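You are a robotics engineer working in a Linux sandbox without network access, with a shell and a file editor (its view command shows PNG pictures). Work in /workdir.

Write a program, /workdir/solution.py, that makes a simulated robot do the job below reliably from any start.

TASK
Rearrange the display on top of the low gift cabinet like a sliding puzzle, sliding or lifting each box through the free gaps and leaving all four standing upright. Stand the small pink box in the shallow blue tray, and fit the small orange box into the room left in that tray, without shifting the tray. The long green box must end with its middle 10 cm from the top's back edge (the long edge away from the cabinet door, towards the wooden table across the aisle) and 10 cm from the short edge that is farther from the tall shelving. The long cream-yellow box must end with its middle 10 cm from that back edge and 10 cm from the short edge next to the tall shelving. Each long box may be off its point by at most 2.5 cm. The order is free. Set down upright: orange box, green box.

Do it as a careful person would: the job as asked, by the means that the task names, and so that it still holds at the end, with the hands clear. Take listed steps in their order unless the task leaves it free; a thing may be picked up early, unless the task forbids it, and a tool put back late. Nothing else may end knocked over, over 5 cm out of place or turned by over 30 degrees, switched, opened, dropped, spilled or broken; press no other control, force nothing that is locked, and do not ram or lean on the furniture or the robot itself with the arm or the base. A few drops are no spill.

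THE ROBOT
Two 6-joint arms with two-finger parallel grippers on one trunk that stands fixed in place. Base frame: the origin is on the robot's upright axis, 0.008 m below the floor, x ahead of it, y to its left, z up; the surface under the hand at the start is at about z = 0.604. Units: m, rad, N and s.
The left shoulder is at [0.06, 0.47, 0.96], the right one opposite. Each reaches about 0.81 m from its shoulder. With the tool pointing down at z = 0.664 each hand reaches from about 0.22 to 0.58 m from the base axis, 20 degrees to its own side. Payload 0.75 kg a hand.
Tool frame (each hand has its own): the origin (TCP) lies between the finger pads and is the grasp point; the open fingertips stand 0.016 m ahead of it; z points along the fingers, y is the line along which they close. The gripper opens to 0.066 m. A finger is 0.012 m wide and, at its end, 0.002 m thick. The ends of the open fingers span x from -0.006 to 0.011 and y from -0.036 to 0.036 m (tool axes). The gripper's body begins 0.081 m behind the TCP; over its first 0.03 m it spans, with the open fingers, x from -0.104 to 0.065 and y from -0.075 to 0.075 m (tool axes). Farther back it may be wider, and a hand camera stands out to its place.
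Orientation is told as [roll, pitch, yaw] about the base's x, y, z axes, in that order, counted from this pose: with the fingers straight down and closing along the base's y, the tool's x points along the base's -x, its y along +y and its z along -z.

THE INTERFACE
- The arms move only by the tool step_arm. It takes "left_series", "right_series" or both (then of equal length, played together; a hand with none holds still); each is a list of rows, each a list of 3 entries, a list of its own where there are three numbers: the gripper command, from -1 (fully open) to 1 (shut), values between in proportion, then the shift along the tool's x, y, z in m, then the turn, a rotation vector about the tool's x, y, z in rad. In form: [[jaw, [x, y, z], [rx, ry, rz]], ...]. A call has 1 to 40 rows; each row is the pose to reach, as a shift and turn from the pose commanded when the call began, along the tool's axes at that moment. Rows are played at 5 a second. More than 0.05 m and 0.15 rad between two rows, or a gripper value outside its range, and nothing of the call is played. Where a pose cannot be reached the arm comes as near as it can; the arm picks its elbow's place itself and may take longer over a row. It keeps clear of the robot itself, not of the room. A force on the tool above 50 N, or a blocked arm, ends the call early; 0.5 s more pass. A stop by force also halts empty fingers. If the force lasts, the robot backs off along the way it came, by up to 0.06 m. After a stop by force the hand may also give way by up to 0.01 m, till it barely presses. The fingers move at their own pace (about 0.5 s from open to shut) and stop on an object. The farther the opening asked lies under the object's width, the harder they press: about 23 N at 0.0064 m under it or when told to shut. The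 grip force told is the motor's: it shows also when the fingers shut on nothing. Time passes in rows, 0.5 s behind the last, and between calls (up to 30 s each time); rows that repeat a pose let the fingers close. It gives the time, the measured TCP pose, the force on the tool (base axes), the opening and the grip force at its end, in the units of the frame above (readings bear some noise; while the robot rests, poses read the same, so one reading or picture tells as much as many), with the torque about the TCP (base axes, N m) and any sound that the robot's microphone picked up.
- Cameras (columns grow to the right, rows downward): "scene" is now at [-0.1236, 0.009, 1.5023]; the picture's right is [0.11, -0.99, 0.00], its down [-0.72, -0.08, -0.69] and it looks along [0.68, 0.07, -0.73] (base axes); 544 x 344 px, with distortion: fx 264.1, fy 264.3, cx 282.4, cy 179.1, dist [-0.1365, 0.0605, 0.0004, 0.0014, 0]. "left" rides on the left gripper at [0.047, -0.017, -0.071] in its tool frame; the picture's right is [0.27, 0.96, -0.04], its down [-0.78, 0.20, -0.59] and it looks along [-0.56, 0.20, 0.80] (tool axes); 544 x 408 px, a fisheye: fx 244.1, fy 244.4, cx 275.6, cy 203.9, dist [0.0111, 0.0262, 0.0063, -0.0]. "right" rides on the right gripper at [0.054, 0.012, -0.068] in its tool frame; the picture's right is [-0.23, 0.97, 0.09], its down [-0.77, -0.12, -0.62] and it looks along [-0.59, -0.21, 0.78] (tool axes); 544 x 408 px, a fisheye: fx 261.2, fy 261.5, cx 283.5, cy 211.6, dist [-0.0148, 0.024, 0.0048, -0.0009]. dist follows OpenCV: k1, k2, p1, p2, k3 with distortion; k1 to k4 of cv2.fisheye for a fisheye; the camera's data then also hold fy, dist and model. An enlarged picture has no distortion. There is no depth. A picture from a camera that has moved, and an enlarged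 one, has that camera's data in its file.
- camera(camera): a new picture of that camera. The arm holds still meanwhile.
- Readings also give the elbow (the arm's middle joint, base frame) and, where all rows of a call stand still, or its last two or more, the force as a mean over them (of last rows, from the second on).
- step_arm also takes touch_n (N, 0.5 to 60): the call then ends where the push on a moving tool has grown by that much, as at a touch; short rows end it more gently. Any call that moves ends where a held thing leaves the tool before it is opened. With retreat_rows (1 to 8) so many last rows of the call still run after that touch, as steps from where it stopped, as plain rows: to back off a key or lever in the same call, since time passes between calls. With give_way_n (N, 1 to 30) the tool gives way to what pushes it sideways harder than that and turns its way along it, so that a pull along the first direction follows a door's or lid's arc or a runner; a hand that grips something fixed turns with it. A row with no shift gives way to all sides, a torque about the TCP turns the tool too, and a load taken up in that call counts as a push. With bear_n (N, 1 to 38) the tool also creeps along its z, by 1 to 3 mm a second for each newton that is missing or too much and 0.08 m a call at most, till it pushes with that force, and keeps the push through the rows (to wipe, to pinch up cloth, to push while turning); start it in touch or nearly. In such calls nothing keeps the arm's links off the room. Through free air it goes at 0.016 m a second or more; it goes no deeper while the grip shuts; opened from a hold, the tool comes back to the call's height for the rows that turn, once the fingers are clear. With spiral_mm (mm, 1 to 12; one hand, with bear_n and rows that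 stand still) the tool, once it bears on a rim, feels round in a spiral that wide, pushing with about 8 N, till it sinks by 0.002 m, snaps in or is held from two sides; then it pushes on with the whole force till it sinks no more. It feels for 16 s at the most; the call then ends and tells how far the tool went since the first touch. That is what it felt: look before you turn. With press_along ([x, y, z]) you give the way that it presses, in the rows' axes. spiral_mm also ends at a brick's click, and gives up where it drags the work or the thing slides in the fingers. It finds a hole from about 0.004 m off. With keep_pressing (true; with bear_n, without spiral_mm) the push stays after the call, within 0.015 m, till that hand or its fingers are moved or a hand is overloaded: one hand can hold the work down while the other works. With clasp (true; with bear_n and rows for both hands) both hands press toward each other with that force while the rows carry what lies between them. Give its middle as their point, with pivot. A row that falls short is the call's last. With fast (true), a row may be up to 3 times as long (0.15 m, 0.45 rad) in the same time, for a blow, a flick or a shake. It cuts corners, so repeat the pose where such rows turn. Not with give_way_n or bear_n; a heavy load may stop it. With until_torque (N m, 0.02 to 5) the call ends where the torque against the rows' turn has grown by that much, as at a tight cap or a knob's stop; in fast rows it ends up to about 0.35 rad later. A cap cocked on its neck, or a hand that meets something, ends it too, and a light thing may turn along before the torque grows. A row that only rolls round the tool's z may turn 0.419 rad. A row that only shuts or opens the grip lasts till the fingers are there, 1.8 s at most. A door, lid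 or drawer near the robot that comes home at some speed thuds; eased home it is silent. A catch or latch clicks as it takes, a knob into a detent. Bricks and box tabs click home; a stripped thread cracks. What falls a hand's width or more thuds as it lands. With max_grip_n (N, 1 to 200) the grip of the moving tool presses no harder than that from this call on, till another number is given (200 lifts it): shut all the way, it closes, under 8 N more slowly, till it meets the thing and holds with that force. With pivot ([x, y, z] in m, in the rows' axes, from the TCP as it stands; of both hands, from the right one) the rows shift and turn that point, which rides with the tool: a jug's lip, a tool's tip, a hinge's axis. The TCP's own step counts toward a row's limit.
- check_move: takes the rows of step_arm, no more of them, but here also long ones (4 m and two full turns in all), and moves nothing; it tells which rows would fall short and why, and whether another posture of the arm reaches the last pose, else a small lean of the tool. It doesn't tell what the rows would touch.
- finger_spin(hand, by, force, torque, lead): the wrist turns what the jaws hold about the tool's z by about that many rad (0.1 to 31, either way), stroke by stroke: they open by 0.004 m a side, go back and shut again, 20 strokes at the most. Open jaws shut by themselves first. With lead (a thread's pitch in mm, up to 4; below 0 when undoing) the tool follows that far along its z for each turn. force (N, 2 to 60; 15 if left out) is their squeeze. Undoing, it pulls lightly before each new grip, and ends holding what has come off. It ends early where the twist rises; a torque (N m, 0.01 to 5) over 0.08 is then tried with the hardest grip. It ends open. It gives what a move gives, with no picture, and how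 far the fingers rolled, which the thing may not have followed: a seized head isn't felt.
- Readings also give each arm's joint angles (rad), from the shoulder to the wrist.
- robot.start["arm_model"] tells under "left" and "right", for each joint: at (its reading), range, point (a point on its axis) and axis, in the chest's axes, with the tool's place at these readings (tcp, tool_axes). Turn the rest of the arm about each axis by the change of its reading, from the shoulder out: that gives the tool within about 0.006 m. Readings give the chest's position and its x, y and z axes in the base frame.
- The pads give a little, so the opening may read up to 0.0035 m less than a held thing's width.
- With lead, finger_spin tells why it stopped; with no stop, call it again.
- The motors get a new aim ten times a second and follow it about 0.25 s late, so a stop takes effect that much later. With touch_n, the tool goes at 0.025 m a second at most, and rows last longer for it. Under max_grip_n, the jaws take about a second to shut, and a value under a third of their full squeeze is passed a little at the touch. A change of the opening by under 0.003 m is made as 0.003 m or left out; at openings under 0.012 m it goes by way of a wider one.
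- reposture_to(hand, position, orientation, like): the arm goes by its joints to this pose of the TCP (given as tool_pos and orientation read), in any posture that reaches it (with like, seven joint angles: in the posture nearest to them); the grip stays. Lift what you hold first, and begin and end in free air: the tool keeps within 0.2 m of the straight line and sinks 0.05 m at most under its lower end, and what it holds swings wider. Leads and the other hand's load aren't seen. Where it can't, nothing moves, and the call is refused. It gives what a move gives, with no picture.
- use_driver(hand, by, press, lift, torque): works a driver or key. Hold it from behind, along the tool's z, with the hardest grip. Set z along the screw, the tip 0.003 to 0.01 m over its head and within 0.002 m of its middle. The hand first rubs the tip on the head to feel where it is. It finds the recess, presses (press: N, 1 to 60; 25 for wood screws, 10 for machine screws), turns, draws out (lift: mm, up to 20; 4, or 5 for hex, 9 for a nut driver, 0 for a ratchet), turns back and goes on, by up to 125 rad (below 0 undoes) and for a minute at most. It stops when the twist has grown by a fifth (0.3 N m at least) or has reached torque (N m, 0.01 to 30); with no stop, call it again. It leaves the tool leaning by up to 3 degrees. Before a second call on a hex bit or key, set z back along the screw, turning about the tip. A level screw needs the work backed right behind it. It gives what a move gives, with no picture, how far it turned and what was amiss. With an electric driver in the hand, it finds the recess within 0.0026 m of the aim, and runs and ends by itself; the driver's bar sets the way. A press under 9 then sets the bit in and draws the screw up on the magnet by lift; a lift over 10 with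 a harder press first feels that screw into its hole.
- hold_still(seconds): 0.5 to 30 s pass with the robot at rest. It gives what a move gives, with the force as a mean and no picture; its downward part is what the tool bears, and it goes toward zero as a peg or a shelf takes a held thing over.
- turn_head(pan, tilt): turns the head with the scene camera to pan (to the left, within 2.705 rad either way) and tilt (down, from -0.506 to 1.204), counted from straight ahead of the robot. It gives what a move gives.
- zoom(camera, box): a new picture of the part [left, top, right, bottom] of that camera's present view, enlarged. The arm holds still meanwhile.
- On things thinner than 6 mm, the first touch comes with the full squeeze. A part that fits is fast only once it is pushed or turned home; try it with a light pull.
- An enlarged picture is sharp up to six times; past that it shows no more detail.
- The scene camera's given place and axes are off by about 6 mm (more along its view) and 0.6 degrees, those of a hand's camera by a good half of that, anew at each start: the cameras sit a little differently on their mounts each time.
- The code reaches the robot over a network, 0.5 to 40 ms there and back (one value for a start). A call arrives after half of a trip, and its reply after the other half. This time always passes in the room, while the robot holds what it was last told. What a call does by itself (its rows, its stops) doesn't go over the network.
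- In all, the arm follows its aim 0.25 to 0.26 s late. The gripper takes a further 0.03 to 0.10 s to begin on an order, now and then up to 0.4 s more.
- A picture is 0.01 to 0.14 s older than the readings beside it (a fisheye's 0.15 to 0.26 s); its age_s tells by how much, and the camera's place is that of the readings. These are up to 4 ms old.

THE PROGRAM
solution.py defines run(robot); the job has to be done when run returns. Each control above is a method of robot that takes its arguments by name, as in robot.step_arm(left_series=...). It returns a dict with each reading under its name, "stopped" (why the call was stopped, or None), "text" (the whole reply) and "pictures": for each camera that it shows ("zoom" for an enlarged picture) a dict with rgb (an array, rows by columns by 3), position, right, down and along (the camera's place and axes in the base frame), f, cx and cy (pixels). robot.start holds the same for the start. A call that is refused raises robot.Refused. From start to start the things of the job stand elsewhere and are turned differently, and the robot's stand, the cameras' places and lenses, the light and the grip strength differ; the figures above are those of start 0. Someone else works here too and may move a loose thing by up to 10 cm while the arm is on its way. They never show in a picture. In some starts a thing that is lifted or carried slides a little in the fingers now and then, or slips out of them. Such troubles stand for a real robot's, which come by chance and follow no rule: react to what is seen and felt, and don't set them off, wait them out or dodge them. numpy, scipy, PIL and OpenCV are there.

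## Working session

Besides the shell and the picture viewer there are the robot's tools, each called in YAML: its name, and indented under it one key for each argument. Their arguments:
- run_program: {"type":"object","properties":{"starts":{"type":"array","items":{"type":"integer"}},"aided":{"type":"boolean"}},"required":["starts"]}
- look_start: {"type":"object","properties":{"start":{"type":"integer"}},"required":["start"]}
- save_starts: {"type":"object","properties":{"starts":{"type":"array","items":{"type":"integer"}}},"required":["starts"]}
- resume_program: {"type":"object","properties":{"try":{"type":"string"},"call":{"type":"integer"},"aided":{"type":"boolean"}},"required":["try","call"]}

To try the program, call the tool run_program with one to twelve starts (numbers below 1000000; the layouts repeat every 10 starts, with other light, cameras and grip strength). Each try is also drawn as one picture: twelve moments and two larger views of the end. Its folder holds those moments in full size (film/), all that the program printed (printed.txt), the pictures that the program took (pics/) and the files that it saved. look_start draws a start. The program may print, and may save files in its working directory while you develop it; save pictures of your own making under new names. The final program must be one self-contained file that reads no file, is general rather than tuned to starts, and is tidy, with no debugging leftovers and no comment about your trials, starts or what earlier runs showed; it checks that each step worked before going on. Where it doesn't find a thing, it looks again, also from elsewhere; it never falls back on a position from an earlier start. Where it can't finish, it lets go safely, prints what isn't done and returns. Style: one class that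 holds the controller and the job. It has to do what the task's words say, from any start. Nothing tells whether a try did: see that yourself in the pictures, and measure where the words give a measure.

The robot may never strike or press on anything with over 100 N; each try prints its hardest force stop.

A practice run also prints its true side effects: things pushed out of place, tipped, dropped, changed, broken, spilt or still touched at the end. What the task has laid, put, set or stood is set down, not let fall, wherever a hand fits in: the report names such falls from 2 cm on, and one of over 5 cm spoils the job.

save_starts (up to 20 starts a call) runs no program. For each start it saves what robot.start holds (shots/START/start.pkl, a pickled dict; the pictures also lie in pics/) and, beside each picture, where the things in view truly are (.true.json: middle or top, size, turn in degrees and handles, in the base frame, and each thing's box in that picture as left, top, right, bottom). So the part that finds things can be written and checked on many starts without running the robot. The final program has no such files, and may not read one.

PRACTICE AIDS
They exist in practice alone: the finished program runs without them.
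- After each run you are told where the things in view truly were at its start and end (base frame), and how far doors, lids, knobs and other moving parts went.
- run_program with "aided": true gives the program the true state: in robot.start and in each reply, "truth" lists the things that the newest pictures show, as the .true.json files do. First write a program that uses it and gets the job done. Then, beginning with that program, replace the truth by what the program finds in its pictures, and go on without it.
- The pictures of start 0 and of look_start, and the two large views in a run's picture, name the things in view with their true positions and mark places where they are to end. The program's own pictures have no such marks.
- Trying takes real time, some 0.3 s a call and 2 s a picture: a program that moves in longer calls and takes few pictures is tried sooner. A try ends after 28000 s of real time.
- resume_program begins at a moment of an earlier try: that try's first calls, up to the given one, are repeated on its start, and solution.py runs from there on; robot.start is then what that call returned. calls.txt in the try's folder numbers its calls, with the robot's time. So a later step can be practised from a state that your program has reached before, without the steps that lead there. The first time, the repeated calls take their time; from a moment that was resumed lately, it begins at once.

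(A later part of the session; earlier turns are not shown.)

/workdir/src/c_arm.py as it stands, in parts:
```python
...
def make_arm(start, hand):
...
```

```bash
cd /workdir && cat solution.py && cat dev.py && cat t7.py && cat t9.py && cat t11.py && cat t12.py && cat lay.py && cat mont.py
```

```text
import numpy as np, pickle
from scipy.spatial.transform import Rotation as Rot
DOWN=np.diag([-1.,1,-1])
SH={'left':np.array([.06,.47,.96]),'right':np.array([.06,-.47,.96])}
SG={'left':-1,'right':1}
def ik(h,p,R):
    w=p-0.2*R[:,2]-SH[h]; az=np.arctan2(w[1],w[0]); r=np.hypot(w[0],w[1]); d=np.linalg.norm(w)
    a,b=.3059,.3
    if d>.6: return None
    g=np.arctan2(r,w[2]); al=g-np.arccos((a*a+d*d-b*b)/(2*a*d)); be=g+np.arccos((b*b+d*d-a*a)/(2*b*d))
    e=Rot.from_matrix(Rot.from_euler('ZY',[az,be]).as_matrix().T@R).as_euler('ZYZ')
    return np.array([az,al-.1974,be-al+.1974,*e])
def run(robot):
    log=[robot.start]
    st={'r':robot.start}
    def call(name,**k):
        r=getattr(robot,name)(**k)
        r['call']=name; r['cmd']={h:(c[0].copy(),c[1].copy()) for h,c in cmd.items()}
        log.append(r)
        if 'left_tool_pos' in r: st['r']=r
        if r['stopped']: print('STOP',r['stopped'])
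        return r
    def pose(h):
        r=st['r']
        return np.array(r[h+'_tool_pos']),Rot.from_euler('xyz',r[h+'_orientation']).as_matrix()@DOWN
    cmd={h:pose(h) for h in SH}
    def ori(yaw,pitch): return Rot.from_euler('xyz',[0,pitch,yaw]).as_matrix()@DOWN
    def move(h,p,R,jaw=-1):
        p0,R0=cmd[h]
        d=R0.T@(np.array(p)-p0); w=Rot.from_matrix(R0.T@R).as_rotvec()
        n=int(max(np.linalg.norm(d)/0.03,np.linalg.norm(w)/0.13))+1
        rows=[[jaw,list(d*(i+1)/n),list(w*(i+1)/n)] for i in range(n)]
        rows+=[rows[-1]]*2
        cmd[h]=(np.array(p),R)
        return call('step_arm',**{h+'_series':rows})
    T={t['name'].split()[0]:t for t in robot.start['truth']}
    top=T['gift']; c=np.array(top['top']); s=top['size'][0]/.56
    def head(k=2.7,at=None):
        p=st['cam']; X=np.array([p['right'],p['down'],p['along']])@((c+[0,0,.04] if at is None else at)-p['position'])
        x,y=X[:2]/X[2]*p['f']+[p['cx'],p['cy']]
        call('zoom',camera='scene',box=[int(x-272/k),int(y-172/k),int(x+272/k),int(y+172/k)])
    call('turn_head',pan=0.4,tilt=0.6)
    st['cam']=call('camera',camera='scene')['pictures']['scene']
    move('right',[.30,-.47,1.0],DOWN)
    move('left',[.40,.3,1.0],DOWN)
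    p=np.array([.33,.22,1.13]); a=st['cam']['position']-p-[0,0,.04]; a/=np.linalg.norm(a)
    z=np.array([0,0,-1.]); z-=a*(a@z); z/=np.linalg.norm(z)
    for R in (np.c_[a,np.cross(z,a),z],np.c_[np.cross(-a,z),-a,z]):
        move('left',p,R); call('hold_still',seconds=1); head(2.2,p-z*.07)
    move('left',[.40,.3,1.0],DOWN)
    t=np.array(T['coin']['centre'])
    for dx in (0,-.04):
        move('left',t+[dx,0.03,.15],ori(-1.2,-.1));call('hold_still',seconds=1)
        call('camera',camera='left'); call('zoom',camera='left',box=[120,20,420,240])
    pickle.dump(log,open('log.pkl','wb'))
import glob,pickle,sys,time
for _f in sorted(glob.glob('src/[a-y]_*.py')): exec(compile(open(_f).read(),_f,'exec'))
from mont import mont
np.set_printoptions(precision=1,suppress=True,linewidth=220)
col={'cabinet':(150,110,60),'pink':(255,0,200),'tray':(0,100,255),'orange':(255,60,0),'cream':(255,255,0),'green':(0,180,0),'room':(200,200,200)}
NAME={'gift':'cabinet','jelly':'pink','coin':'tray','pudding':'orange','butter':'cream','matcha':'green'}
def show(v): return np.clip(sum(v.maps[n][...,None]*np.array(c) for n,c in col.items()),0,255).astype(np.uint8)
def tru(T): return {NAME[t['name'].split()[0]]:t for t in T if t['name'].split()[0] in NAME and 'door' not in t['name']}
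def draw(v,edges,k=1.5):
    im=cv2.resize(v.rgb.astype(np.uint8),None,fx=k,fy=k,interpolation=cv2.INTER_CUBIC)
    for e in edges:
        if e.view is v:
            for p,t,o,c in zip(e.pixels,e.trust,e.open,e.crease):
                if o: cv2.circle(im,tuple(int(x) for x in ((p+.5)*k*16-8)),16,((0,255,255) if c else (0,0,0)) if t>.5 else (255,0,0),-1,cv2.LINE_AA,4)
    return im
from dev import *
out={}
import dev
_o=dev.outline
def o2(view,camera,solids,name):
    so={k:v for k,v in solids.items() if k!='door' or name=='door'}
    e=_o(view,camera,so,name)
    if name in('cabinet','door'):
        k=(e.points[:,1]>-.49) if name=='cabinet' else (e.points[:,1]<-.49)&(e.points[:,2]>.49)
        for a in ('points','pixels','normal','crease','behind'): setattr(e,a,getattr(e,a)[k])
    view.maps['door']=view.maps['cabinet']
    return e
dev.outline=o2
for st in map(int,sys.argv[1:]):
    L=pickle.load(open(f'runs/005_start{st}/log.pkl','rb')); T=tru(L[0]['truth'])
    s=T['cabinet']['size'][0]/.56; z=T['cabinet']['top'][2]
    views=[]
    for c,keys in (('scene',('scene','zoom')),('left',('left',)),('right',('right',))):
        P=[];last=None;prev=None
        for r in L:
            if 'left_tool_pos' in r: prev=last;last=r
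            P+=[(k,p,last,prev) for k,p in r['pictures'].items() if k in keys]
        pal=find_palette([p[1] for p in P[:3]])
        for k,p,r,pr in (P[4:] if c=='scene' else P[1:-4]):
            v=make_view(c,p,pal); v.r=r; v.pr=pr; v.key='scene' if c=='scene' else f'v{len(views)}'; views.append(v)
    state={n:np.array([*t['centre'][:2],np.radians(t['yaw'])]) for n,t in T.items() if n!='cabinet'}
    a=np.radians(T['cabinet']['yaw']); state['cabinet']=np.array([*(T['cabinet']['top'][:2]-0.0*s*np.array([-np.sin(a),np.cos(a)])),a])
    pri={n:(state[n].copy(),np.array([.0003,.0003,.005])) for n in BODIES}
    pri['cabinet'][1][:2]=.003
    for n in BODIES: state['s'+n]=np.array(SIZES[n]); pri['s'+n]=(state['s'+n].copy(),np.array([.002,.002,.002*(n!='cabinet')]))
    for v in views: state[v.key]=np.zeros(6); pri[v.key]=(np.zeros(6),np.array([.007]*3+[.01 if v.key=='scene' else .06]*3))
    state['door']=np.array([.018,-.005]); pri['door']=(state['door'].copy(),np.array([.01,.015])); state['scabinet'][1]=pri['scabinet'][0][1]=.32; pri['scabinet'][1][1]=0
    def build(x):
        so={}
        for n in BODIES:
            d=x['s'+n]*s; so[n]=frame(x[n][0],x[n][1],z+d[2]/2*(-1 if n=='cabinet' else 1),x[n][2])@np.diag([*d,1])
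        d=x['scabinet']*s; so['door']=frame(x['cabinet'][0],x['cabinet'][1],z,x['cabinet'][2])@frame(0,-d[1]/2-x['door'][0]*s+.005,-.1+x['door'][1])@np.diag([d[0],.01,.2,1])
        cams=[]
        for v in vs:
            M=motion((0,0,0),x[v.key][3:])@v.pose; M[:3,3]=v.pose[:3,3]+x[v.key][:3]; cams.append(M)
        return so,cams
    t=time.time()
    for v in views:
        vs=[v]; state=fit(state,{v.key:pri[v.key]},vs,build,(20,12,7,4,2)).state
    print('time',(time.time()-t)/len(views))
    vs=views; F=fit(state,pri,vs,build,(4,2,2,1,1),BODIES+('door',)); x=F.state
    print(st,'sizes',{n:(x['s'+n]*1e3) for n in BODIES},'cab',(x['cabinet']-pri['cabinet'][0])*1e3,'door',x['door']*1e3,'head',x['scene'][:3]*1e3,np.degrees(x['scene'][3:]))
    cams=build(x)[1]
    out[st]=[dict(h=v.camera,given=v.pose,true=M,r={k:a for k,a in v.r.items() if k.startswith(v.camera)},pr=v.pr[v.camera+'_joint angles'],doubt=F.doubt[v.key],sup=support([e for e in F.edges if e.view is v])) for v,M in zip(views,cams) if v.camera!='scene']
    if len(sys.argv)==2:
        for v in views[4:]: print(v.camera,x[v.key][:3]*1e3,np.degrees(x[v.key][3:]),F.doubt[v.key]*1e3,'%d %.2f'%support([e for e in F.edges if e.view is v]))
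        mont([draw(views[i],F.edges) for i in (0,1,4,5,8,11)],'pics/a.png',2)
    else: print('  support',np.array([o['sup'][1]*100 for o in out[st]]).astype(int))
pickle.dump(out,open('handerr.pkl','wb'))
from dev import *
from scipy.optimize import least_squares
O=pickle.load(open('handerr.pkl','rb'))
def tool_of(r,h):
    tool=np.eye(4);tool[:3,:3]=Rotation.from_euler('xyz',r[h+'_orientation']).as_matrix();tool=tool@DOWN;tool[:3,3]=r[h+'_tool_pos'];return tool
if __name__=='__main__':
 ims=[]
 for st in O:
  S=pickle.load(open(f'shots/{st}/start.pkl','rb'))
  for h in HANDS:
    arm=make_arm(S,h)
    os=[o for o in O[st] if o['h']==h]
    if len(os)<9: continue
    tools=np.array([tool_of(o['r'],h) for o in os]); true=np.array([o['true']@inverse(o['given']) for o in os])@tools
    q=joint_angles(arm,tools)
    assert np.abs(tool_pose(arm,q)-tools).max()<1e-6
    def res(x,pr=True):
        E=inverse(tool_pose(arm,q+x[:6])@motion(x[6:9],x[9:12]))@true
        e=np.c_[E[:,:3,3]*1e3,rotvec(E)*250]
        return np.r_[e.ravel(),x/np.array([.02]*6+[.008]*3+[.02]*3)] if pr else e
    x=least_squares(res,np.zeros(12)).x; e=res(x,False)
    print(st,h,len(os),'dq',np.degrees(x[:6]),'t',x[6:9]*1e3,np.degrees(x[9:]),'rms',e[:,:3].std(0),np.degrees(e[:,3:].std(0)/250))
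 for st in (0,1,2):
    L=pickle.load(open(f'runs/005_start{st}/log.pkl','rb'))
    for h in HANDS:
        P=[]
        for r in L:
            if 'left_tool_pos' in r: last=r
            if h in r['pictures']: P.append((r['pictures'][h],last))
        for p,r in ([P[0]] if st else [P[-4],P[-2]] if h=='left' else [P[-4],P[-1]]):
            v=make_view(h,p,find_palette([P[0][0]])); M=inverse(v.pose)@tool_of(r,h); g=r[h+'_finger_gap']/2
            im=(255*(p['rgb']/255.)**.5).astype(np.uint8)
            for sg in(-1,1):
                pts=project(v,carry(M,np.array([[-.006,sg*g,-.04],[-.006,sg*g,.016],[.011,sg*g,.016],[.011,sg*g,-.04]])))
                cv2.polylines(im,[(pts*16).astype(np.int32)],False,(255,0,0),1,cv2.LINE_AA,4)
            ims.append(im[80:])
 mont(ims,'pics/a.png',3)
from dev import *
from t9 import tool_of
from scipy.optimize import least_squares
TIP=np.array([0.008,0.0005,0.016])
def fingertip_shift(view,mount,gap):
    back=inverse(mount); spots=[];tips=[]
    for side in(-1,1):
        tip=np.array([TIP[0],side*(gap/2+TIP[1]),TIP[2]])
        here,ahead,body=project(view,carry(back,tip+np.array([[0,0,0],[.002,-side*.001,.001],[0,side*.008,-.03]])))
        n,lab=cv2.connectedComponents(view.robot.astype(np.uint8))
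        pix=np.argwhere(lab>0)[:,::-1]
        k=pix[np.linalg.norm(pix-body,axis=1).argmin()]
        pix=pix[(lab[pix[:,1],pix[:,0]]==lab[k[1],k[0]])&(np.linalg.norm(pix-here,axis=1)<50)]
        if len(pix)<50: return None
        spot=pix[np.argsort(pix@(ahead-here))[-3:]].mean(0)
        if np.linalg.norm(spot-here)>45: return None
        spots.append(spot);tips.append(tip)
    r=least_squares(lambda d:(project(view,carry(back,np.array(tips)+d))-spots).ravel(),np.zeros(3))
    return r.x,np.abs(r.fun).max()
O=pickle.load(open('handerr.pkl','rb'))
A=[];D=[]
for st in range(10):
    L=pickle.load(open(f'runs/005_start{st}/log.pkl','rb'))
    for h in HANDS:
        arm=make_arm(L[0],h)
        P=[]
        for r in L:
            if 'left_tool_pos' in r: last=r
            if h in r['pictures']: P.append((r['pictures'][h],last))
        pal=find_palette([p for p,r in P[:3]]); S=[]
        for p,r in P:
            if r[h+'_finger_gap']<.045: continue
            v=make_view(h,p,pal)
            if not S: mount=inverse(tool_of(r,h))@v.pose
            x=fingertip_shift(v,mount,r[h+'_finger_gap']); S.append(np.r_[x[0]*1e3,x[1]] if x else np.full(4,np.nan))
        S=np.array(S); m=np.nanmedian(S,0); A.append(m)
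        os=[o for o in O[st] if o['h']==h]
        e=np.array([(o['true']@inverse(o['given'])@tool_of(o['r'],h)@motion(m[:3]/1e3)-tool_of(o['r'],h))[:3,3]*1e3 for o in os]).reshape(-1,3)
        print(st,h,'mount',mount[:3,3]*1e3,'shift',m,'bad',int(np.sum(~(np.abs(S-m)[:,:3].max(1)<1))),'/',len(S),'tcp err',*((e.mean(0),e.std(0)) if len(e) else ()))
        c0=None;q0=None; C0=tool_of(L[0],h); C1=C0.copy(); C1[:3,:3]=DOWN[:3,:3]
        for r in L[1:]:
            if r['call']!='step_arm': continue
            C=np.eye(4);C[:3,3],C[:3,:3]=r['cmd'][h]; T=tool_of(r,h); q=joint_angles(arm,T)
            if c0 is not None and np.abs(C-c0).max()>1e-6:
                D.append((q-q0,joint_angles(arm,C)-q,joint_angles(arm,C1@inverse(C0)@C)-q,q,np.full(6,np.hypot(*(T[:2,3]-.1*T[:2,2]-arm.shoulder[:2])))))
            c0=C;q0=q
print(np.nanmean(A,0),np.nanstd(A,0))
D=np.array(D)
for j in range(6):
  for s in(1,-1):
    m=D[:,0,j]*s>.004; X=np.c_[np.ones(m.sum()),D[m,4,j]-.45]
    for k in(1,2):
        b=np.linalg.lstsq(X,D[m,k,j]*1e3,rcond=None)[0]; print(j,s,m.sum(),b,'%.1f'%(1.48*np.median(np.abs(X@b-D[m,k,j]*1e3))),end='   | ')
    print()
exec(open('t11.py').read().split("O=pickle")[0])
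R={h:[] for h in HANDS};PAL=[]
for st in range(60):
    S=pickle.load(open(f'shots/{st}/start.pkl','rb'))
    for c in ('scene',)+HANDS:
        pal=find_palette([S['pictures'][c]]); PAL.append([st,*pal.grey*100,*pal.wood*100,pal.level])
        if c!='scene':
            v=make_view(c,S['pictures'][c],pal); x=fingertip_shift(v,inverse(tool_of(S,c))@v.pose,S[c+'_finger_gap'])
            R[c].append(np.r_[x[0]*1e3,x[1]] if x else np.full(4,np.nan))
for h in HANDS:
    A=np.array(R[h]);ok=A[:,3]<2; print(h,ok.sum(),A[ok].mean(0),A[ok].std(0),np.abs(A[ok]).max(0))
PAL=np.array(PAL);print(np.percentile(PAL,[0,2,10,50,90,98,100],axis=0))
L=pickle.load(open('runs/005_start8/log.pkl','rb'));h='right';P=[]
for r in L:
    if 'left_tool_pos' in r: last=r
    if h in r['pictures']: P.append((r['pictures'][h],last))
pal=find_palette([p for p,r in P[:3]])
for p,r in P[:-1]:
    v=make_view(h,p,pal);x=fingertip_shift(v,inverse(tool_of(r,h))@v.pose,r[h+'_finger_gap']);print(r[h+'_finger_gap'],x and (x[0]*1e3,round(x[1],1)),end='; ')
import json,pickle,sys,numpy as np,glob
def truth(i):
    T={}
    for c in ('scene','left','right'):
        for t in json.load(open(f'shots/{i}/pics/000_{c}.true.json'))['things']: T[t['name']]=t
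    return T
if __name__=='__main__':
  for i in map(int,sys.argv[1:]):
    d=pickle.load(open(f'shots/{i}/start.pkl','rb'))
    T=truth(i)
    top=T['gift cabinet top']
    print(i,'top',top['top'],top['size'],top['yaw'],'L',d['left_tool_pos'],'R',d['right_tool_pos'],d['head pan, tilt'])
    a=np.radians(top['yaw']);R=np.array([[np.cos(a),np.sin(a)],[-np.sin(a),np.cos(a)]])
    for n,t in sorted(T.items()):
        if 'centre' in t:
            print('    %-20s'%n,t['centre'],t['size'],t['yaw'],t['tilt'],'rel',(R@(np.array(t['centre'][:2])-top['top'][:2])).round(3),(t['yaw']-top['yaw']+180)%360-180)
        elif n!='gift cabinet top': print('   ',t)
import sys
from PIL import Image, ImageDraw
def mont(fs,out,cols=3,scale=1):
    ims=[Image.open(f).convert('RGB') if isinstance(f,str) else Image.fromarray(f) for f in fs]
    if scale!=1: ims=[i.resize((int(i.width*scale),int(i.height*scale)),Image.LANCZOS) for i in ims]
    w=max(i.width for i in ims);h=max(i.height for i in ims)
    W=Image.new('RGB',(w*min(cols,len(ims)),h*((len(ims)+cols-1)//cols)))
    for k,i in enumerate(ims):
        W.paste(i,(w*(k%cols),h*(k//cols)))
        if isinstance(fs[k],str): ImageDraw.Draw(W).text((w*(k%cols)+2,h*(k//cols)+2),'/'.join(fs[k].split('/')[-3:]),fill=(255,0,0))
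    W.save(out)
if __name__=='__main__':
    mont(sys.argv[3:],'pics/a.png',int(sys.argv[1]),float(sys.argv[2]))
```

```bash
cd /workdir && python3 lay.py 0 1 2 3 4 5 6 7 8 9 && python3 mont.py 3 1 shots/{0,1,2,3,4,5,6,7,8,9}/pics/000_scene.png
```

```text
0 top [0.43, 0.094, 0.604] [0.539, 0.27] -89.0 L [0.4567, 0.3741, 0.87] R [0.399, -0.1221, 0.862] [0.106, 0.815]
    butter biscuits box  [0.348, -0.137, 0.662] [0.164, 0.048, 0.115] -72.0 0 rel [ 0.23  -0.086] 17.0
    coin dish            [0.464, 0.086, 0.611] [0.164, 0.106, 0.013] -179.0 0 rel [0.009 0.034] -90.0
    jelly mix box        [0.332, 0.121, 0.657] [0.082, 0.043, 0.106] -93.0 0 rel [-0.029 -0.098] -4.0
    matcha wafers box    [0.31, 0.278, 0.662] [0.164, 0.048, 0.115] -89.0 0 rel [-0.186 -0.117] 0.0
    pudding mix box      [0.334, 0.014, 0.657] [0.082, 0.043, 0.106] -83.0 0 rel [ 0.078 -0.097] 6.0
1 top [0.433, 0.094, 0.578] [0.525, 0.263] -92.0 L [0.4291, 0.3134, 0.8655] R [0.3421, -0.0806, 0.7995] [0.414, 0.951]
    butter biscuits box  [0.378, -0.093, 0.634] [0.159, 0.047, 0.113] -84.0 0 rel [ 0.189 -0.048] 8.0
    coin dish            [0.51, 0.101, 0.584] [0.159, 0.103, 0.013] 94.0 0 rel [-0.01   0.077] -174.0
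    jelly mix box        [0.328, 0.144, 0.629] [0.08, 0.042, 0.103] -21.0 0 rel [-0.046 -0.107] 71.0
    matcha wafers box    [0.381, 0.278, 0.634] [0.159, 0.047, 0.113] -103.0 0 rel [-0.182 -0.058] -11.0
    pudding mix box      [0.326, 0.048, 0.629] [0.08, 0.042, 0.103] -11.0 0 rel [ 0.05  -0.105] 81.0
2 top [0.427, 0.129, 0.59] [0.54, 0.27] -86.0 L [0.4524, 0.351, 0.8549] R [0.2844, -0.0488, 0.8628] [0.005, 1.187]
    butter biscuits box  [0.382, 0.018, 0.648] [0.164, 0.048, 0.116] -83.0 0 rel [ 0.108 -0.053] 3.0
    coin dish            [0.5, 0.107, 0.597] [0.164, 0.106, 0.014] 76.0 0 rel [0.027 0.071] 162.0
    jelly mix box        [0.295, 0.174, 0.643] [0.082, 0.043, 0.106] -86.0 0 rel [-0.054 -0.129] 0.0
    matcha wafers box    [0.374, 0.314, 0.648] [0.164, 0.048, 0.116] -92.0 0 rel [-0.188 -0.04 ] -6.0
    pudding mix box      [0.302, 0.08, 0.643] [0.082, 0.043, 0.106] -89.0 0 rel [ 0.04  -0.128] -3.0
3 top [0.472, -0.033, 0.578] [0.523, 0.261] -90.0 L [0.3443, 0.0792, 0.8378] R [0.3986, -0.1885, 0.8736] [-0.417, 1.031]
    butter biscuits box  [0.44, -0.254, 0.634] [0.159, 0.047, 0.112] -91.0 0 rel [ 0.221 -0.032] -1.0
    coin dish            [0.511, -0.061, 0.584] [0.159, 0.103, 0.013] 165.0 0 rel [0.028 0.039] -105.0
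    jelly mix box        [0.393, -0.013, 0.629] [0.079, 0.042, 0.103] -89.0 0 rel [-0.02  -0.079] 1.0
    matcha wafers box    [0.409, 0.185, 0.634] [0.159, 0.047, 0.112] -84.0 0 rel [-0.218 -0.063] 6.0
    pudding mix box      [0.346, -0.124, 0.629] [0.079, 0.042, 0.103] 56.0 0 rel [ 0.091 -0.126] 146.0
4 top [0.514, 0.454, 0.638] [0.579, 0.289] 86.0 L [0.3839, 0.4315, 0.9296] R [0.2836, 0.0505, 0.8438] [0.323, 1.028]
    butter biscuits box  [0.543, 0.649, 0.7] [0.176, 0.052, 0.124] 82.0 0 rel [ 0.197 -0.015] -4.0
    coin dish            [0.497, 0.449, 0.645] [0.176, 0.114, 0.014] 78.0 0 rel [-0.006  0.017] -8.0
    jelly mix box        [0.614, 0.416, 0.695] [0.088, 0.047, 0.114] 118.0 0 rel [-0.031 -0.102] 32.0
    matcha wafers box    [0.545, 0.242, 0.7] [0.176, 0.052, 0.124] 78.0 0 rel [-0.209 -0.046] -8.0
    pudding mix box      [0.638, 0.537, 0.695] [0.088, 0.047, 0.114] -16.0 0 rel [ 0.091 -0.118] -102.0
5 top [0.422, 0.067, 0.595] [0.53, 0.265] -86.0 L [0.4562, 0.2878, 0.8311] R [0.3398, -0.096, 0.8469] [0.199, 1.1]
    butter biscuits box  [0.42, -0.149, 0.652] [0.161, 0.047, 0.113] -85.0 0 rel [ 0.215 -0.017] 1.0
    coin dish            [0.508, 0.089, 0.602] [0.161, 0.104, 0.013] -165.0 0 rel [-0.016  0.087] -79.0
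    jelly mix box        [0.304, 0.114, 0.647] [0.08, 0.043, 0.104] 105.0 0 rel [-0.055 -0.114] -169.0
    matcha wafers box    [0.355, 0.203, 0.652] [0.161, 0.047, 0.113] -72.0 0 rel [-0.14  -0.057] 14.0
    pudding mix box      [0.325, -0.068, 0.647] [0.08, 0.043, 0.104] -124.0 0 rel [ 0.128 -0.106] -38.0
6 top [0.478, -0.356, 0.654] [0.597, 0.298] 51.0 L [0.2834, -0.0509, 0.8615] R [0.292, -0.4414, 0.9526] [-0.564, 0.712]
    butter biscuits box  [0.645, -0.245, 0.718] [0.181, 0.053, 0.128] 54.0 0 rel [ 0.191 -0.06 ] 3.0
    coin dish            [0.43, -0.337, 0.661] [0.181, 0.117, 0.015] -123.0 0 rel [-0.015  0.049] -174.0
    jelly mix box        [0.538, -0.484, 0.713] [0.091, 0.048, 0.117] -29.0 0 rel [-0.062 -0.127] -80.0
    matcha wafers box    [0.418, -0.567, 0.718] [0.181, 0.053, 0.128] 68.0 0 rel [-0.202 -0.086] 17.0
    pudding mix box      [0.632, -0.369, 0.713] [0.091, 0.048, 0.117] 29.0 0 rel [ 0.087 -0.128] -22.0
7 top [0.472, 0.12, 0.6] [0.546, 0.273] -87.0 L [0.3207, 0.3138, 0.931] R [0.2886, -0.0076, 0.8226] [0.117, 0.883]
    butter biscuits box  [0.472, -0.048, 0.659] [0.166, 0.049, 0.117] -86.0 0 rel [ 0.168 -0.009] 1.0
    coin dish            [0.57, 0.153, 0.607] [0.166, 0.107, 0.014] -79.0 0 rel [-0.028  0.1  ] 8.0
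    jelly mix box        [0.376, 0.211, 0.654] [0.083, 0.044, 0.107] -102.0 0 rel [-0.096 -0.091] -15.0
    matcha wafers box    [0.446, 0.35, 0.659] [0.166, 0.049, 0.117] -87.0 0 rel [-0.231 -0.014] 0.0
    pudding mix box      [0.373, 0.108, 0.654] [0.083, 0.044, 0.107] -74.0 0 rel [ 0.007 -0.099] 13.0
8 top [0.464, -0.088, 0.586] [0.53, 0.265] -89.0 L [0.2886, 0.0133, 0.8662] R [0.3884, -0.2573, 0.8225] [-0.469, 1.045]
    butter biscuits box  [0.41, -0.288, 0.643] [0.161, 0.047, 0.114] -95.0 0 rel [ 0.199 -0.057] -6.0
    coin dish            [0.498, -0.095, 0.593] [0.161, 0.104, 0.013] 173.0 0 rel [0.008 0.034] -98.0
    jelly mix box        [0.327, -0.035, 0.638] [0.08, 0.043, 0.104] -82.0 0 rel [-0.055 -0.136] 7.0
    matcha wafers box    [0.44, 0.122, 0.643] [0.161, 0.047, 0.114] -88.0 0 rel [-0.21 -0.02] 1.0
    pudding mix box      [0.333, -0.127, 0.638] [0.08, 0.043, 0.104] -94.0 0 rel [ 0.037 -0.132] -5.0
9 top [0.427, 0.095, 0.572] [0.523, 0.262] -85.0 L [0.4082, 0.3435, 0.865] R [0.2877, -0.0215, 0.8508] [-0.049, 1.133]
    butter biscuits box  [0.444, -0.059, 0.628] [0.159, 0.047, 0.112] -84.0 0 rel [0.155 0.004] 1.0
    coin dish            [0.471, 0.126, 0.578] [0.159, 0.103, 0.013] 4.0 0 rel [-0.027  0.047] 89.0
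    jelly mix box        [0.328, 0.136, 0.623] [0.079, 0.042, 0.103] -168.0 0 rel [-0.049 -0.095] -83.0
    matcha wafers box    [0.289, 0.291, 0.628] [0.159, 0.047, 0.112] -83.0 0 rel [-0.207 -0.12 ] 2.0
    pudding mix box      [0.327, 0.066, 0.623] [0.079, 0.042, 0.103] 177.0 0 rel [ 0.02  -0.102] -98.0
```

View /workdir/pics/a.png

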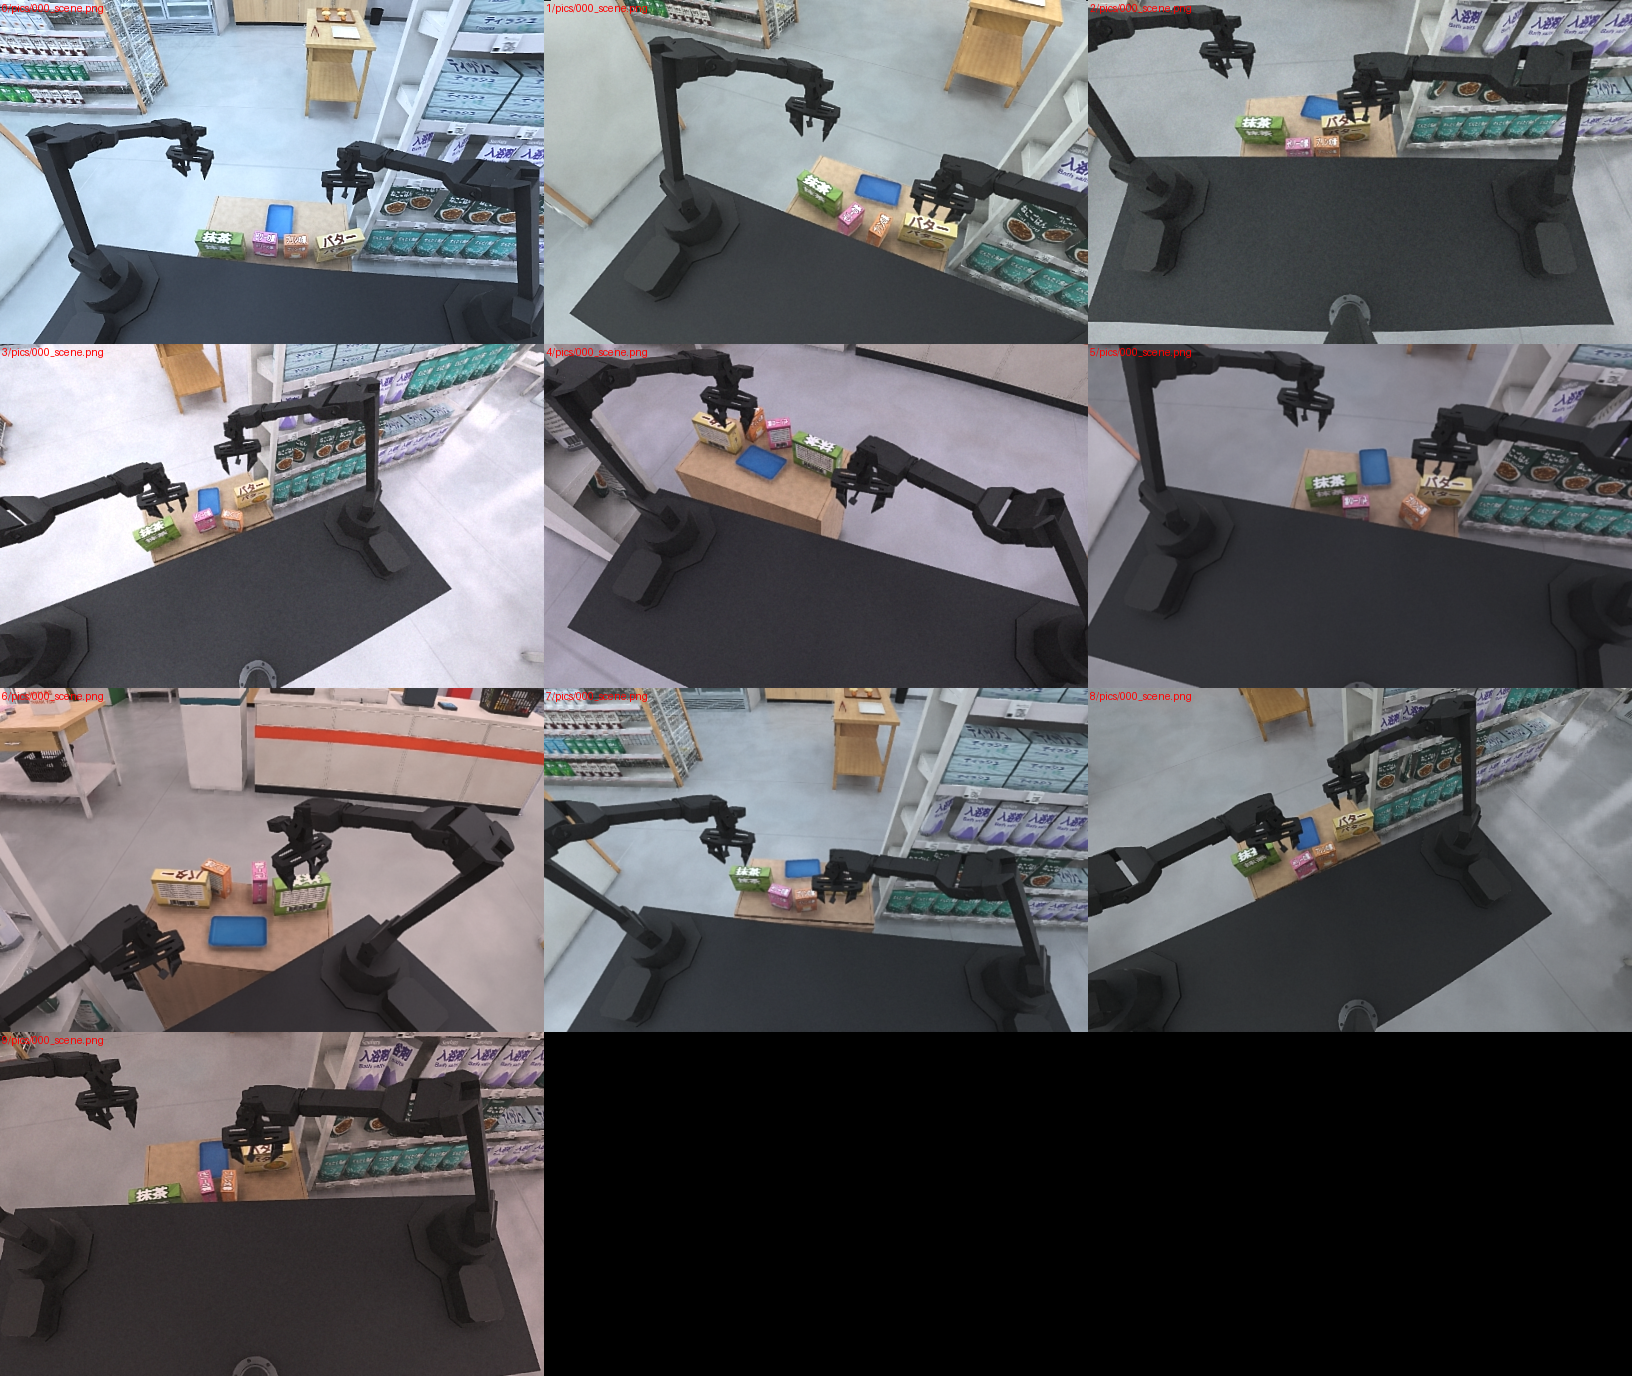

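```bash
cd /workdir && mkdir -p old && cp -r src old/src1 && cp solution.py old/explore.py && mv t[0-9]*.py dev0.py old/ && python3 - <<'E'
import pickle,numpy as np
exec(open('dev.py').read())
S=pickle.load(open('shots/0/start.pkl','rb'))
np.set_printoptions(precision=4)
a=make_arm(S,'left');print(a)
print([k for k in S]); print({k:v for k,v in S['pictures']['scene'].items() if k!='rgb'}); print({k:v for k,v in S['pictures']['left'].items() if k!='rgb'})
L=pickle.load(open('runs/005_start0/log.pkl','rb'))
for r in L[1:14]:
    print(r['call'],list(r['pictures']),r['text'][:150].replace('\n',' | '))
for r in L:
    if 'zoom' in r['pictures']: print({k:v for k,v in r['pictures']['zoom'].items() if k!='rgb'}); break
print([r for r in L if r.get('call')=='step_arm'][0])
E
ls runs; ls runs/005_start0; head -30 runs/005_start0/calls.txt | cut -c1-200
```

```text
namespace(hand='left', shoulder=array([0.06  , 0.4701, 0.9601]), upper=np.float64(0.30588502742043455), fore=np.float64(0.29999168321805186), tool=np.float64(0.19974110743660153), limits=array([[-3.0543, -1.6191, -0.1611, -3.0543, -1.8326, -3.0543],
       [ 3.0543,  1.4177,  2.9107,  3.0543,  2.1991,  3.0543]]))
['stopped', 'text', 'time', 'left_tool_pos', 'left_orientation', 'left_force', 'left_ft_torque', 'left_finger_gap', 'left_grasp_force', 'left_joint angles', 'left_elbow', 'right_tool_pos', 'right_orientation', 'right_force', 'right_ft_torque', 'right_finger_gap', 'right_grasp_force', 'right_joint angles', 'right_elbow', 'chest position', 'chest axes', 'head pan, tilt', 'pictures', 'arm_model']
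{'position': array([-0.1236,  0.009 ,  1.5023]), 'right': array([ 0.1057, -0.9944,  0.    ]), 'down': array([-0.7242, -0.077 , -0.6853]), 'along': array([ 0.6814,  0.0724, -0.7283]), 'f': 264.1, 'cx': 282.4, 'cy': 179.1, 'fy': 264.3, 'dist': array([-0.1365,  0.0605,  0.0004,  0.0014,  0.    ]), 'model': 'radial', 'age_s': 0.131}
{'position': array([0.4118, 0.3556, 0.9422]), 'right': array([-0.2743,  0.9603,  0.0514]), 'down': array([0.7916, 0.1952, 0.5791]), 'along': array([ 0.546 ,  0.1995, -0.8137]), 'f': 244.1, 'cx': 275.6, 'cy': 203.9, 'fy': 244.4, 'dist': array([ 0.0111,  0.0262,  0.0063, -0.    ]), 'model': 'fisheye', 'age_s': 0.216}
turn_head [] time: 1.1 | left_tool_pos: [0.4566, 0.3741, 0.87] | left_orientation: [0.006, 0.019, 0.0] | left_force: [-1.6, -0.4, -1.1] | left_ft_torque: [0.03, -0.22, 0.0
camera ['scene'] taken
zoom ['zoom'] 1.90 times; it has an f, cx and cy of its own
step_arm [] time: 3.7 | left_tool_pos: [0.3029, 0.4691, 0.9996] | left_orientation: [-0.005, 0.0, -0.002] | left_force: [11.1, -1.0, 1.4] | left_mean force: [10.97, -1.47
step_arm [] time: 7.2 | left_tool_pos: [0.3029, 0.469, 0.9996] | left_orientation: [-0.005, 0.0, -0.002] | left_force: [11.0, -1.2, 2.3] | left_mean force: [11.41, -1.36,
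camera ['scene'] taken
zoom ['zoom'] 2.32 times; it has an f, cx and cy of its own
zoom ['zoom'] 4.93 times; it has an f, cx and cy of its own
zoom ['zoom'] 4.85 times; it has an f, cx and cy of its own
zoom ['zoom'] 4.85 times; it has an f, cx and cy of its own
step_arm [] time: 10.7 | left_tool_pos: [0.3097, 0.282, 0.8657] | left_orientation: [0.005, 0.003, -1.547] | left_force: [-7.7, 8.4, 1.7] | left_mean force: [-8.26, 7.19,
camera ['left'] taken
step_arm [] time: 12.4 | left_tool_pos: [0.315, 0.2764, 0.7698] | left_orientation: [0.016, -0.007, -1.553] | left_force: [3.3, -1.5, 5.8] | left_mean force: [2.72, -1.62
{'position': array([-0.1348,  0.0107,  1.488 ]), 'right': array([ 0.1461, -0.9893,  0.    ]), 'down': array([-0.8311, -0.1227, -0.5424]), 'along': array([ 0.5366,  0.0792, -0.8401]), 'f': 503.0, 'cx': 273.5, 'cy': 185.3, 'age_s': 0.116}
{'stopped': None, 'text': "time: 3.7\nleft_tool_pos: [0.3029, 0.4691, 0.9996]\nleft_orientation: [-0.005, 0.0, -0.002]\nleft_force: [11.1, -1.0, 1.4]\nleft_mean force: [10.97, -1.47, 2.25]\nleft_ft_torque: [0.08, -0.32, 0.04]\nleft_finger_gap: 0.066\nleft_grasp_force: 0.1\nleft_joint angles: [0.0, -0.361, 0.0, 2.142, 0.005, 1.361, -0.003]\nleft_elbow: [0.009, 0.47, 1.262]\nright_tool_pos: [0.3989, -0.1218, 0.862]\nright_orientation: [-0.005, 0.011, 0.002]\nright_force: [1.1, 2.0, 1.2]\nright_mean force: [1.31, 1.88, 0.18]\nright_ft_torque: [-0.1, -0.04, 0.04]\nright_finger_gap: 0.066\nright_grasp_force: 0.1\nright_joint angles: [0.798, 0.572, 0.0, 1.405, 0.003, 1.176, 0.794]\nright_elbow: [0.2082, -0.318, 1.1797]\nleft joints allow a turn about the tool's z of: [2.967, -2.967]\nchest position: [0.0, 0.0001, 0.9601]\nchest axes: [[1.0, 0.0, 0.0], [0.0, 1.0, 0.0], [0.0, 0.0, 1.0]]\nhead pan, tilt: [0.147, 0.998]", 'time': 3.7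, 'left_tool_pos': [0.3029, 0.4691, 0.9996], 'left_orientation': [-0.005, 0.0, -0.002], 'left_force': [11.1, -1.0, 1.4], 'left_mean force': [10.97, -1.47, 2.25], 'left_ft_torque': [0.08, -0.32, 0.04], 'left_finger_gap': 0.066, 'left_grasp_force': 0.1, 'left_joint angles': [0.0, -0.361, 0.0, 2.142, 0.005, 1.361, -0.003], 'left_elbow': [0.009, 0.47, 1.262], 'right_tool_pos': [0.3989, -0.1218, 0.862], 'right_orientation': [-0.005, 0.011, 0.002], 'right_force': [1.1, 2.0, 1.2], 'right_mean force': [1.31, 1.88, 0.18], 'right_ft_torque': [-0.1, -0.04, 0.04], 'right_finger_gap': 0.066, 'right_grasp_force': 0.1, 'right_joint angles': [0.798, 0.572, 0.0, 1.405, 0.003, 1.176, 0.794], 'right_elbow': [0.2082, -0.318, 1.1797], "left joints allow a turn about the tool's z of": [2.967, -2.967], 'chest position': [0.0, 0.0001, 0.9601], 'chest axes': [[1.0, 0.0, 0.0], [0.0, 1.0, 0.0], [0.0, 0.0, 1.0]], 'head pan, tilt': [0.147, 0.998], 'truth': [{'name': 'jelly mix box', 'centre': [0.332, 0.121, 0.657], 'size': [0.082, 0.043, 0.106], 'yaw': -93.0, 'tilt': 0, 'foot_top_z': [0.604, 0.71]}, {'name': 'coin dish', 'centre': [0.464, 0.086, 0.611], 'size': [0.164, 0.106, 0.013], 'yaw': -179.0, 'tilt': 0, 'foot_top_z': [0.604, 0.618]}, {'name': 'pudding mix box', 'centre': [0.334, 0.014, 0.657], 'size': [0.082, 0.043, 0.106], 'yaw': -83.0, 'tilt': 0, 'foot_top_z': [0.604, 0.71]}, {'name': 'butter biscuits box', 'centre': [0.348, -0.137, 0.662], 'size': [0.164, 0.048, 0.115], 'yaw': -72.0, 'tilt': 0, 'foot_top_z': [0.604, 0.72]}, {'name': 'gift cabinet top', 'top': [0.43, 0.094, 0.604], 'size': [0.539, 0.27], 'yaw': -89.0}, {'name': 'matcha wafers box', 'centre': [0.31, 0.278, 0.662], 'size': [0.164, 0.048, 0.115], 'yaw': -89.0, 'tilt': 0, 'foot_top_z': [0.604, 0.72]}], 'pictures': {}, 'call': 'step_arm',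 'cmd': {'left': (array([0.3 , 0.47, 1.  ]), array([[-1.,  0.,  0.],
       [ 0.,  1.,  0.],
       [ 0.,  0., -1.]])), 'right': (array([ 0.399 , -0.1221,  0.862 ]), array([[-1.    , -0.0011, -0.009 ],
       [-0.001 ,  1.    , -0.007 ],
       [ 0.009 , -0.007 , -0.9999]]))}}
002_start6
003_start0
004_start3
004_start4
004_start6
005_start0
005_start1
005_start2
005_start3
005_start4
005_start5
005_start6
005_start7
005_start8
005_start9
006_start0
calls.txt
film
film.png
log.pkl
pics
printed.txt
solution.py
1 1.1 s turn_head
2 1.2 s camera
3 1.2 s zoom
4 3.7 s step_arm
5 7.2 s step_arm
6 7.3 s camera
7 7.3 s zoom
8 7.3 s zoom
9 7.3 s zoom
10 7.3 s zoom
11 10.7 s step_arm
12 10.7 s camera
13 12.4 s step_arm
14 12.4 s camera
15 13.8 s step_arm
16 13.8 s camera
17 15.9 s step_arm
18 15.9 s camera
19 17.6 s step_arm
20 17.7 s camera
21 18.8 s step_arm
22 19.9 s step_arm
23 21.1 s step_arm
24 22.2 s step_arm
25 23.3 s step_arm
26 24.4 s step_arm
27 25.6 s step_arm
28 26.7 s step_arm
29 28.0 s step_arm
30 28.0 s camera
```

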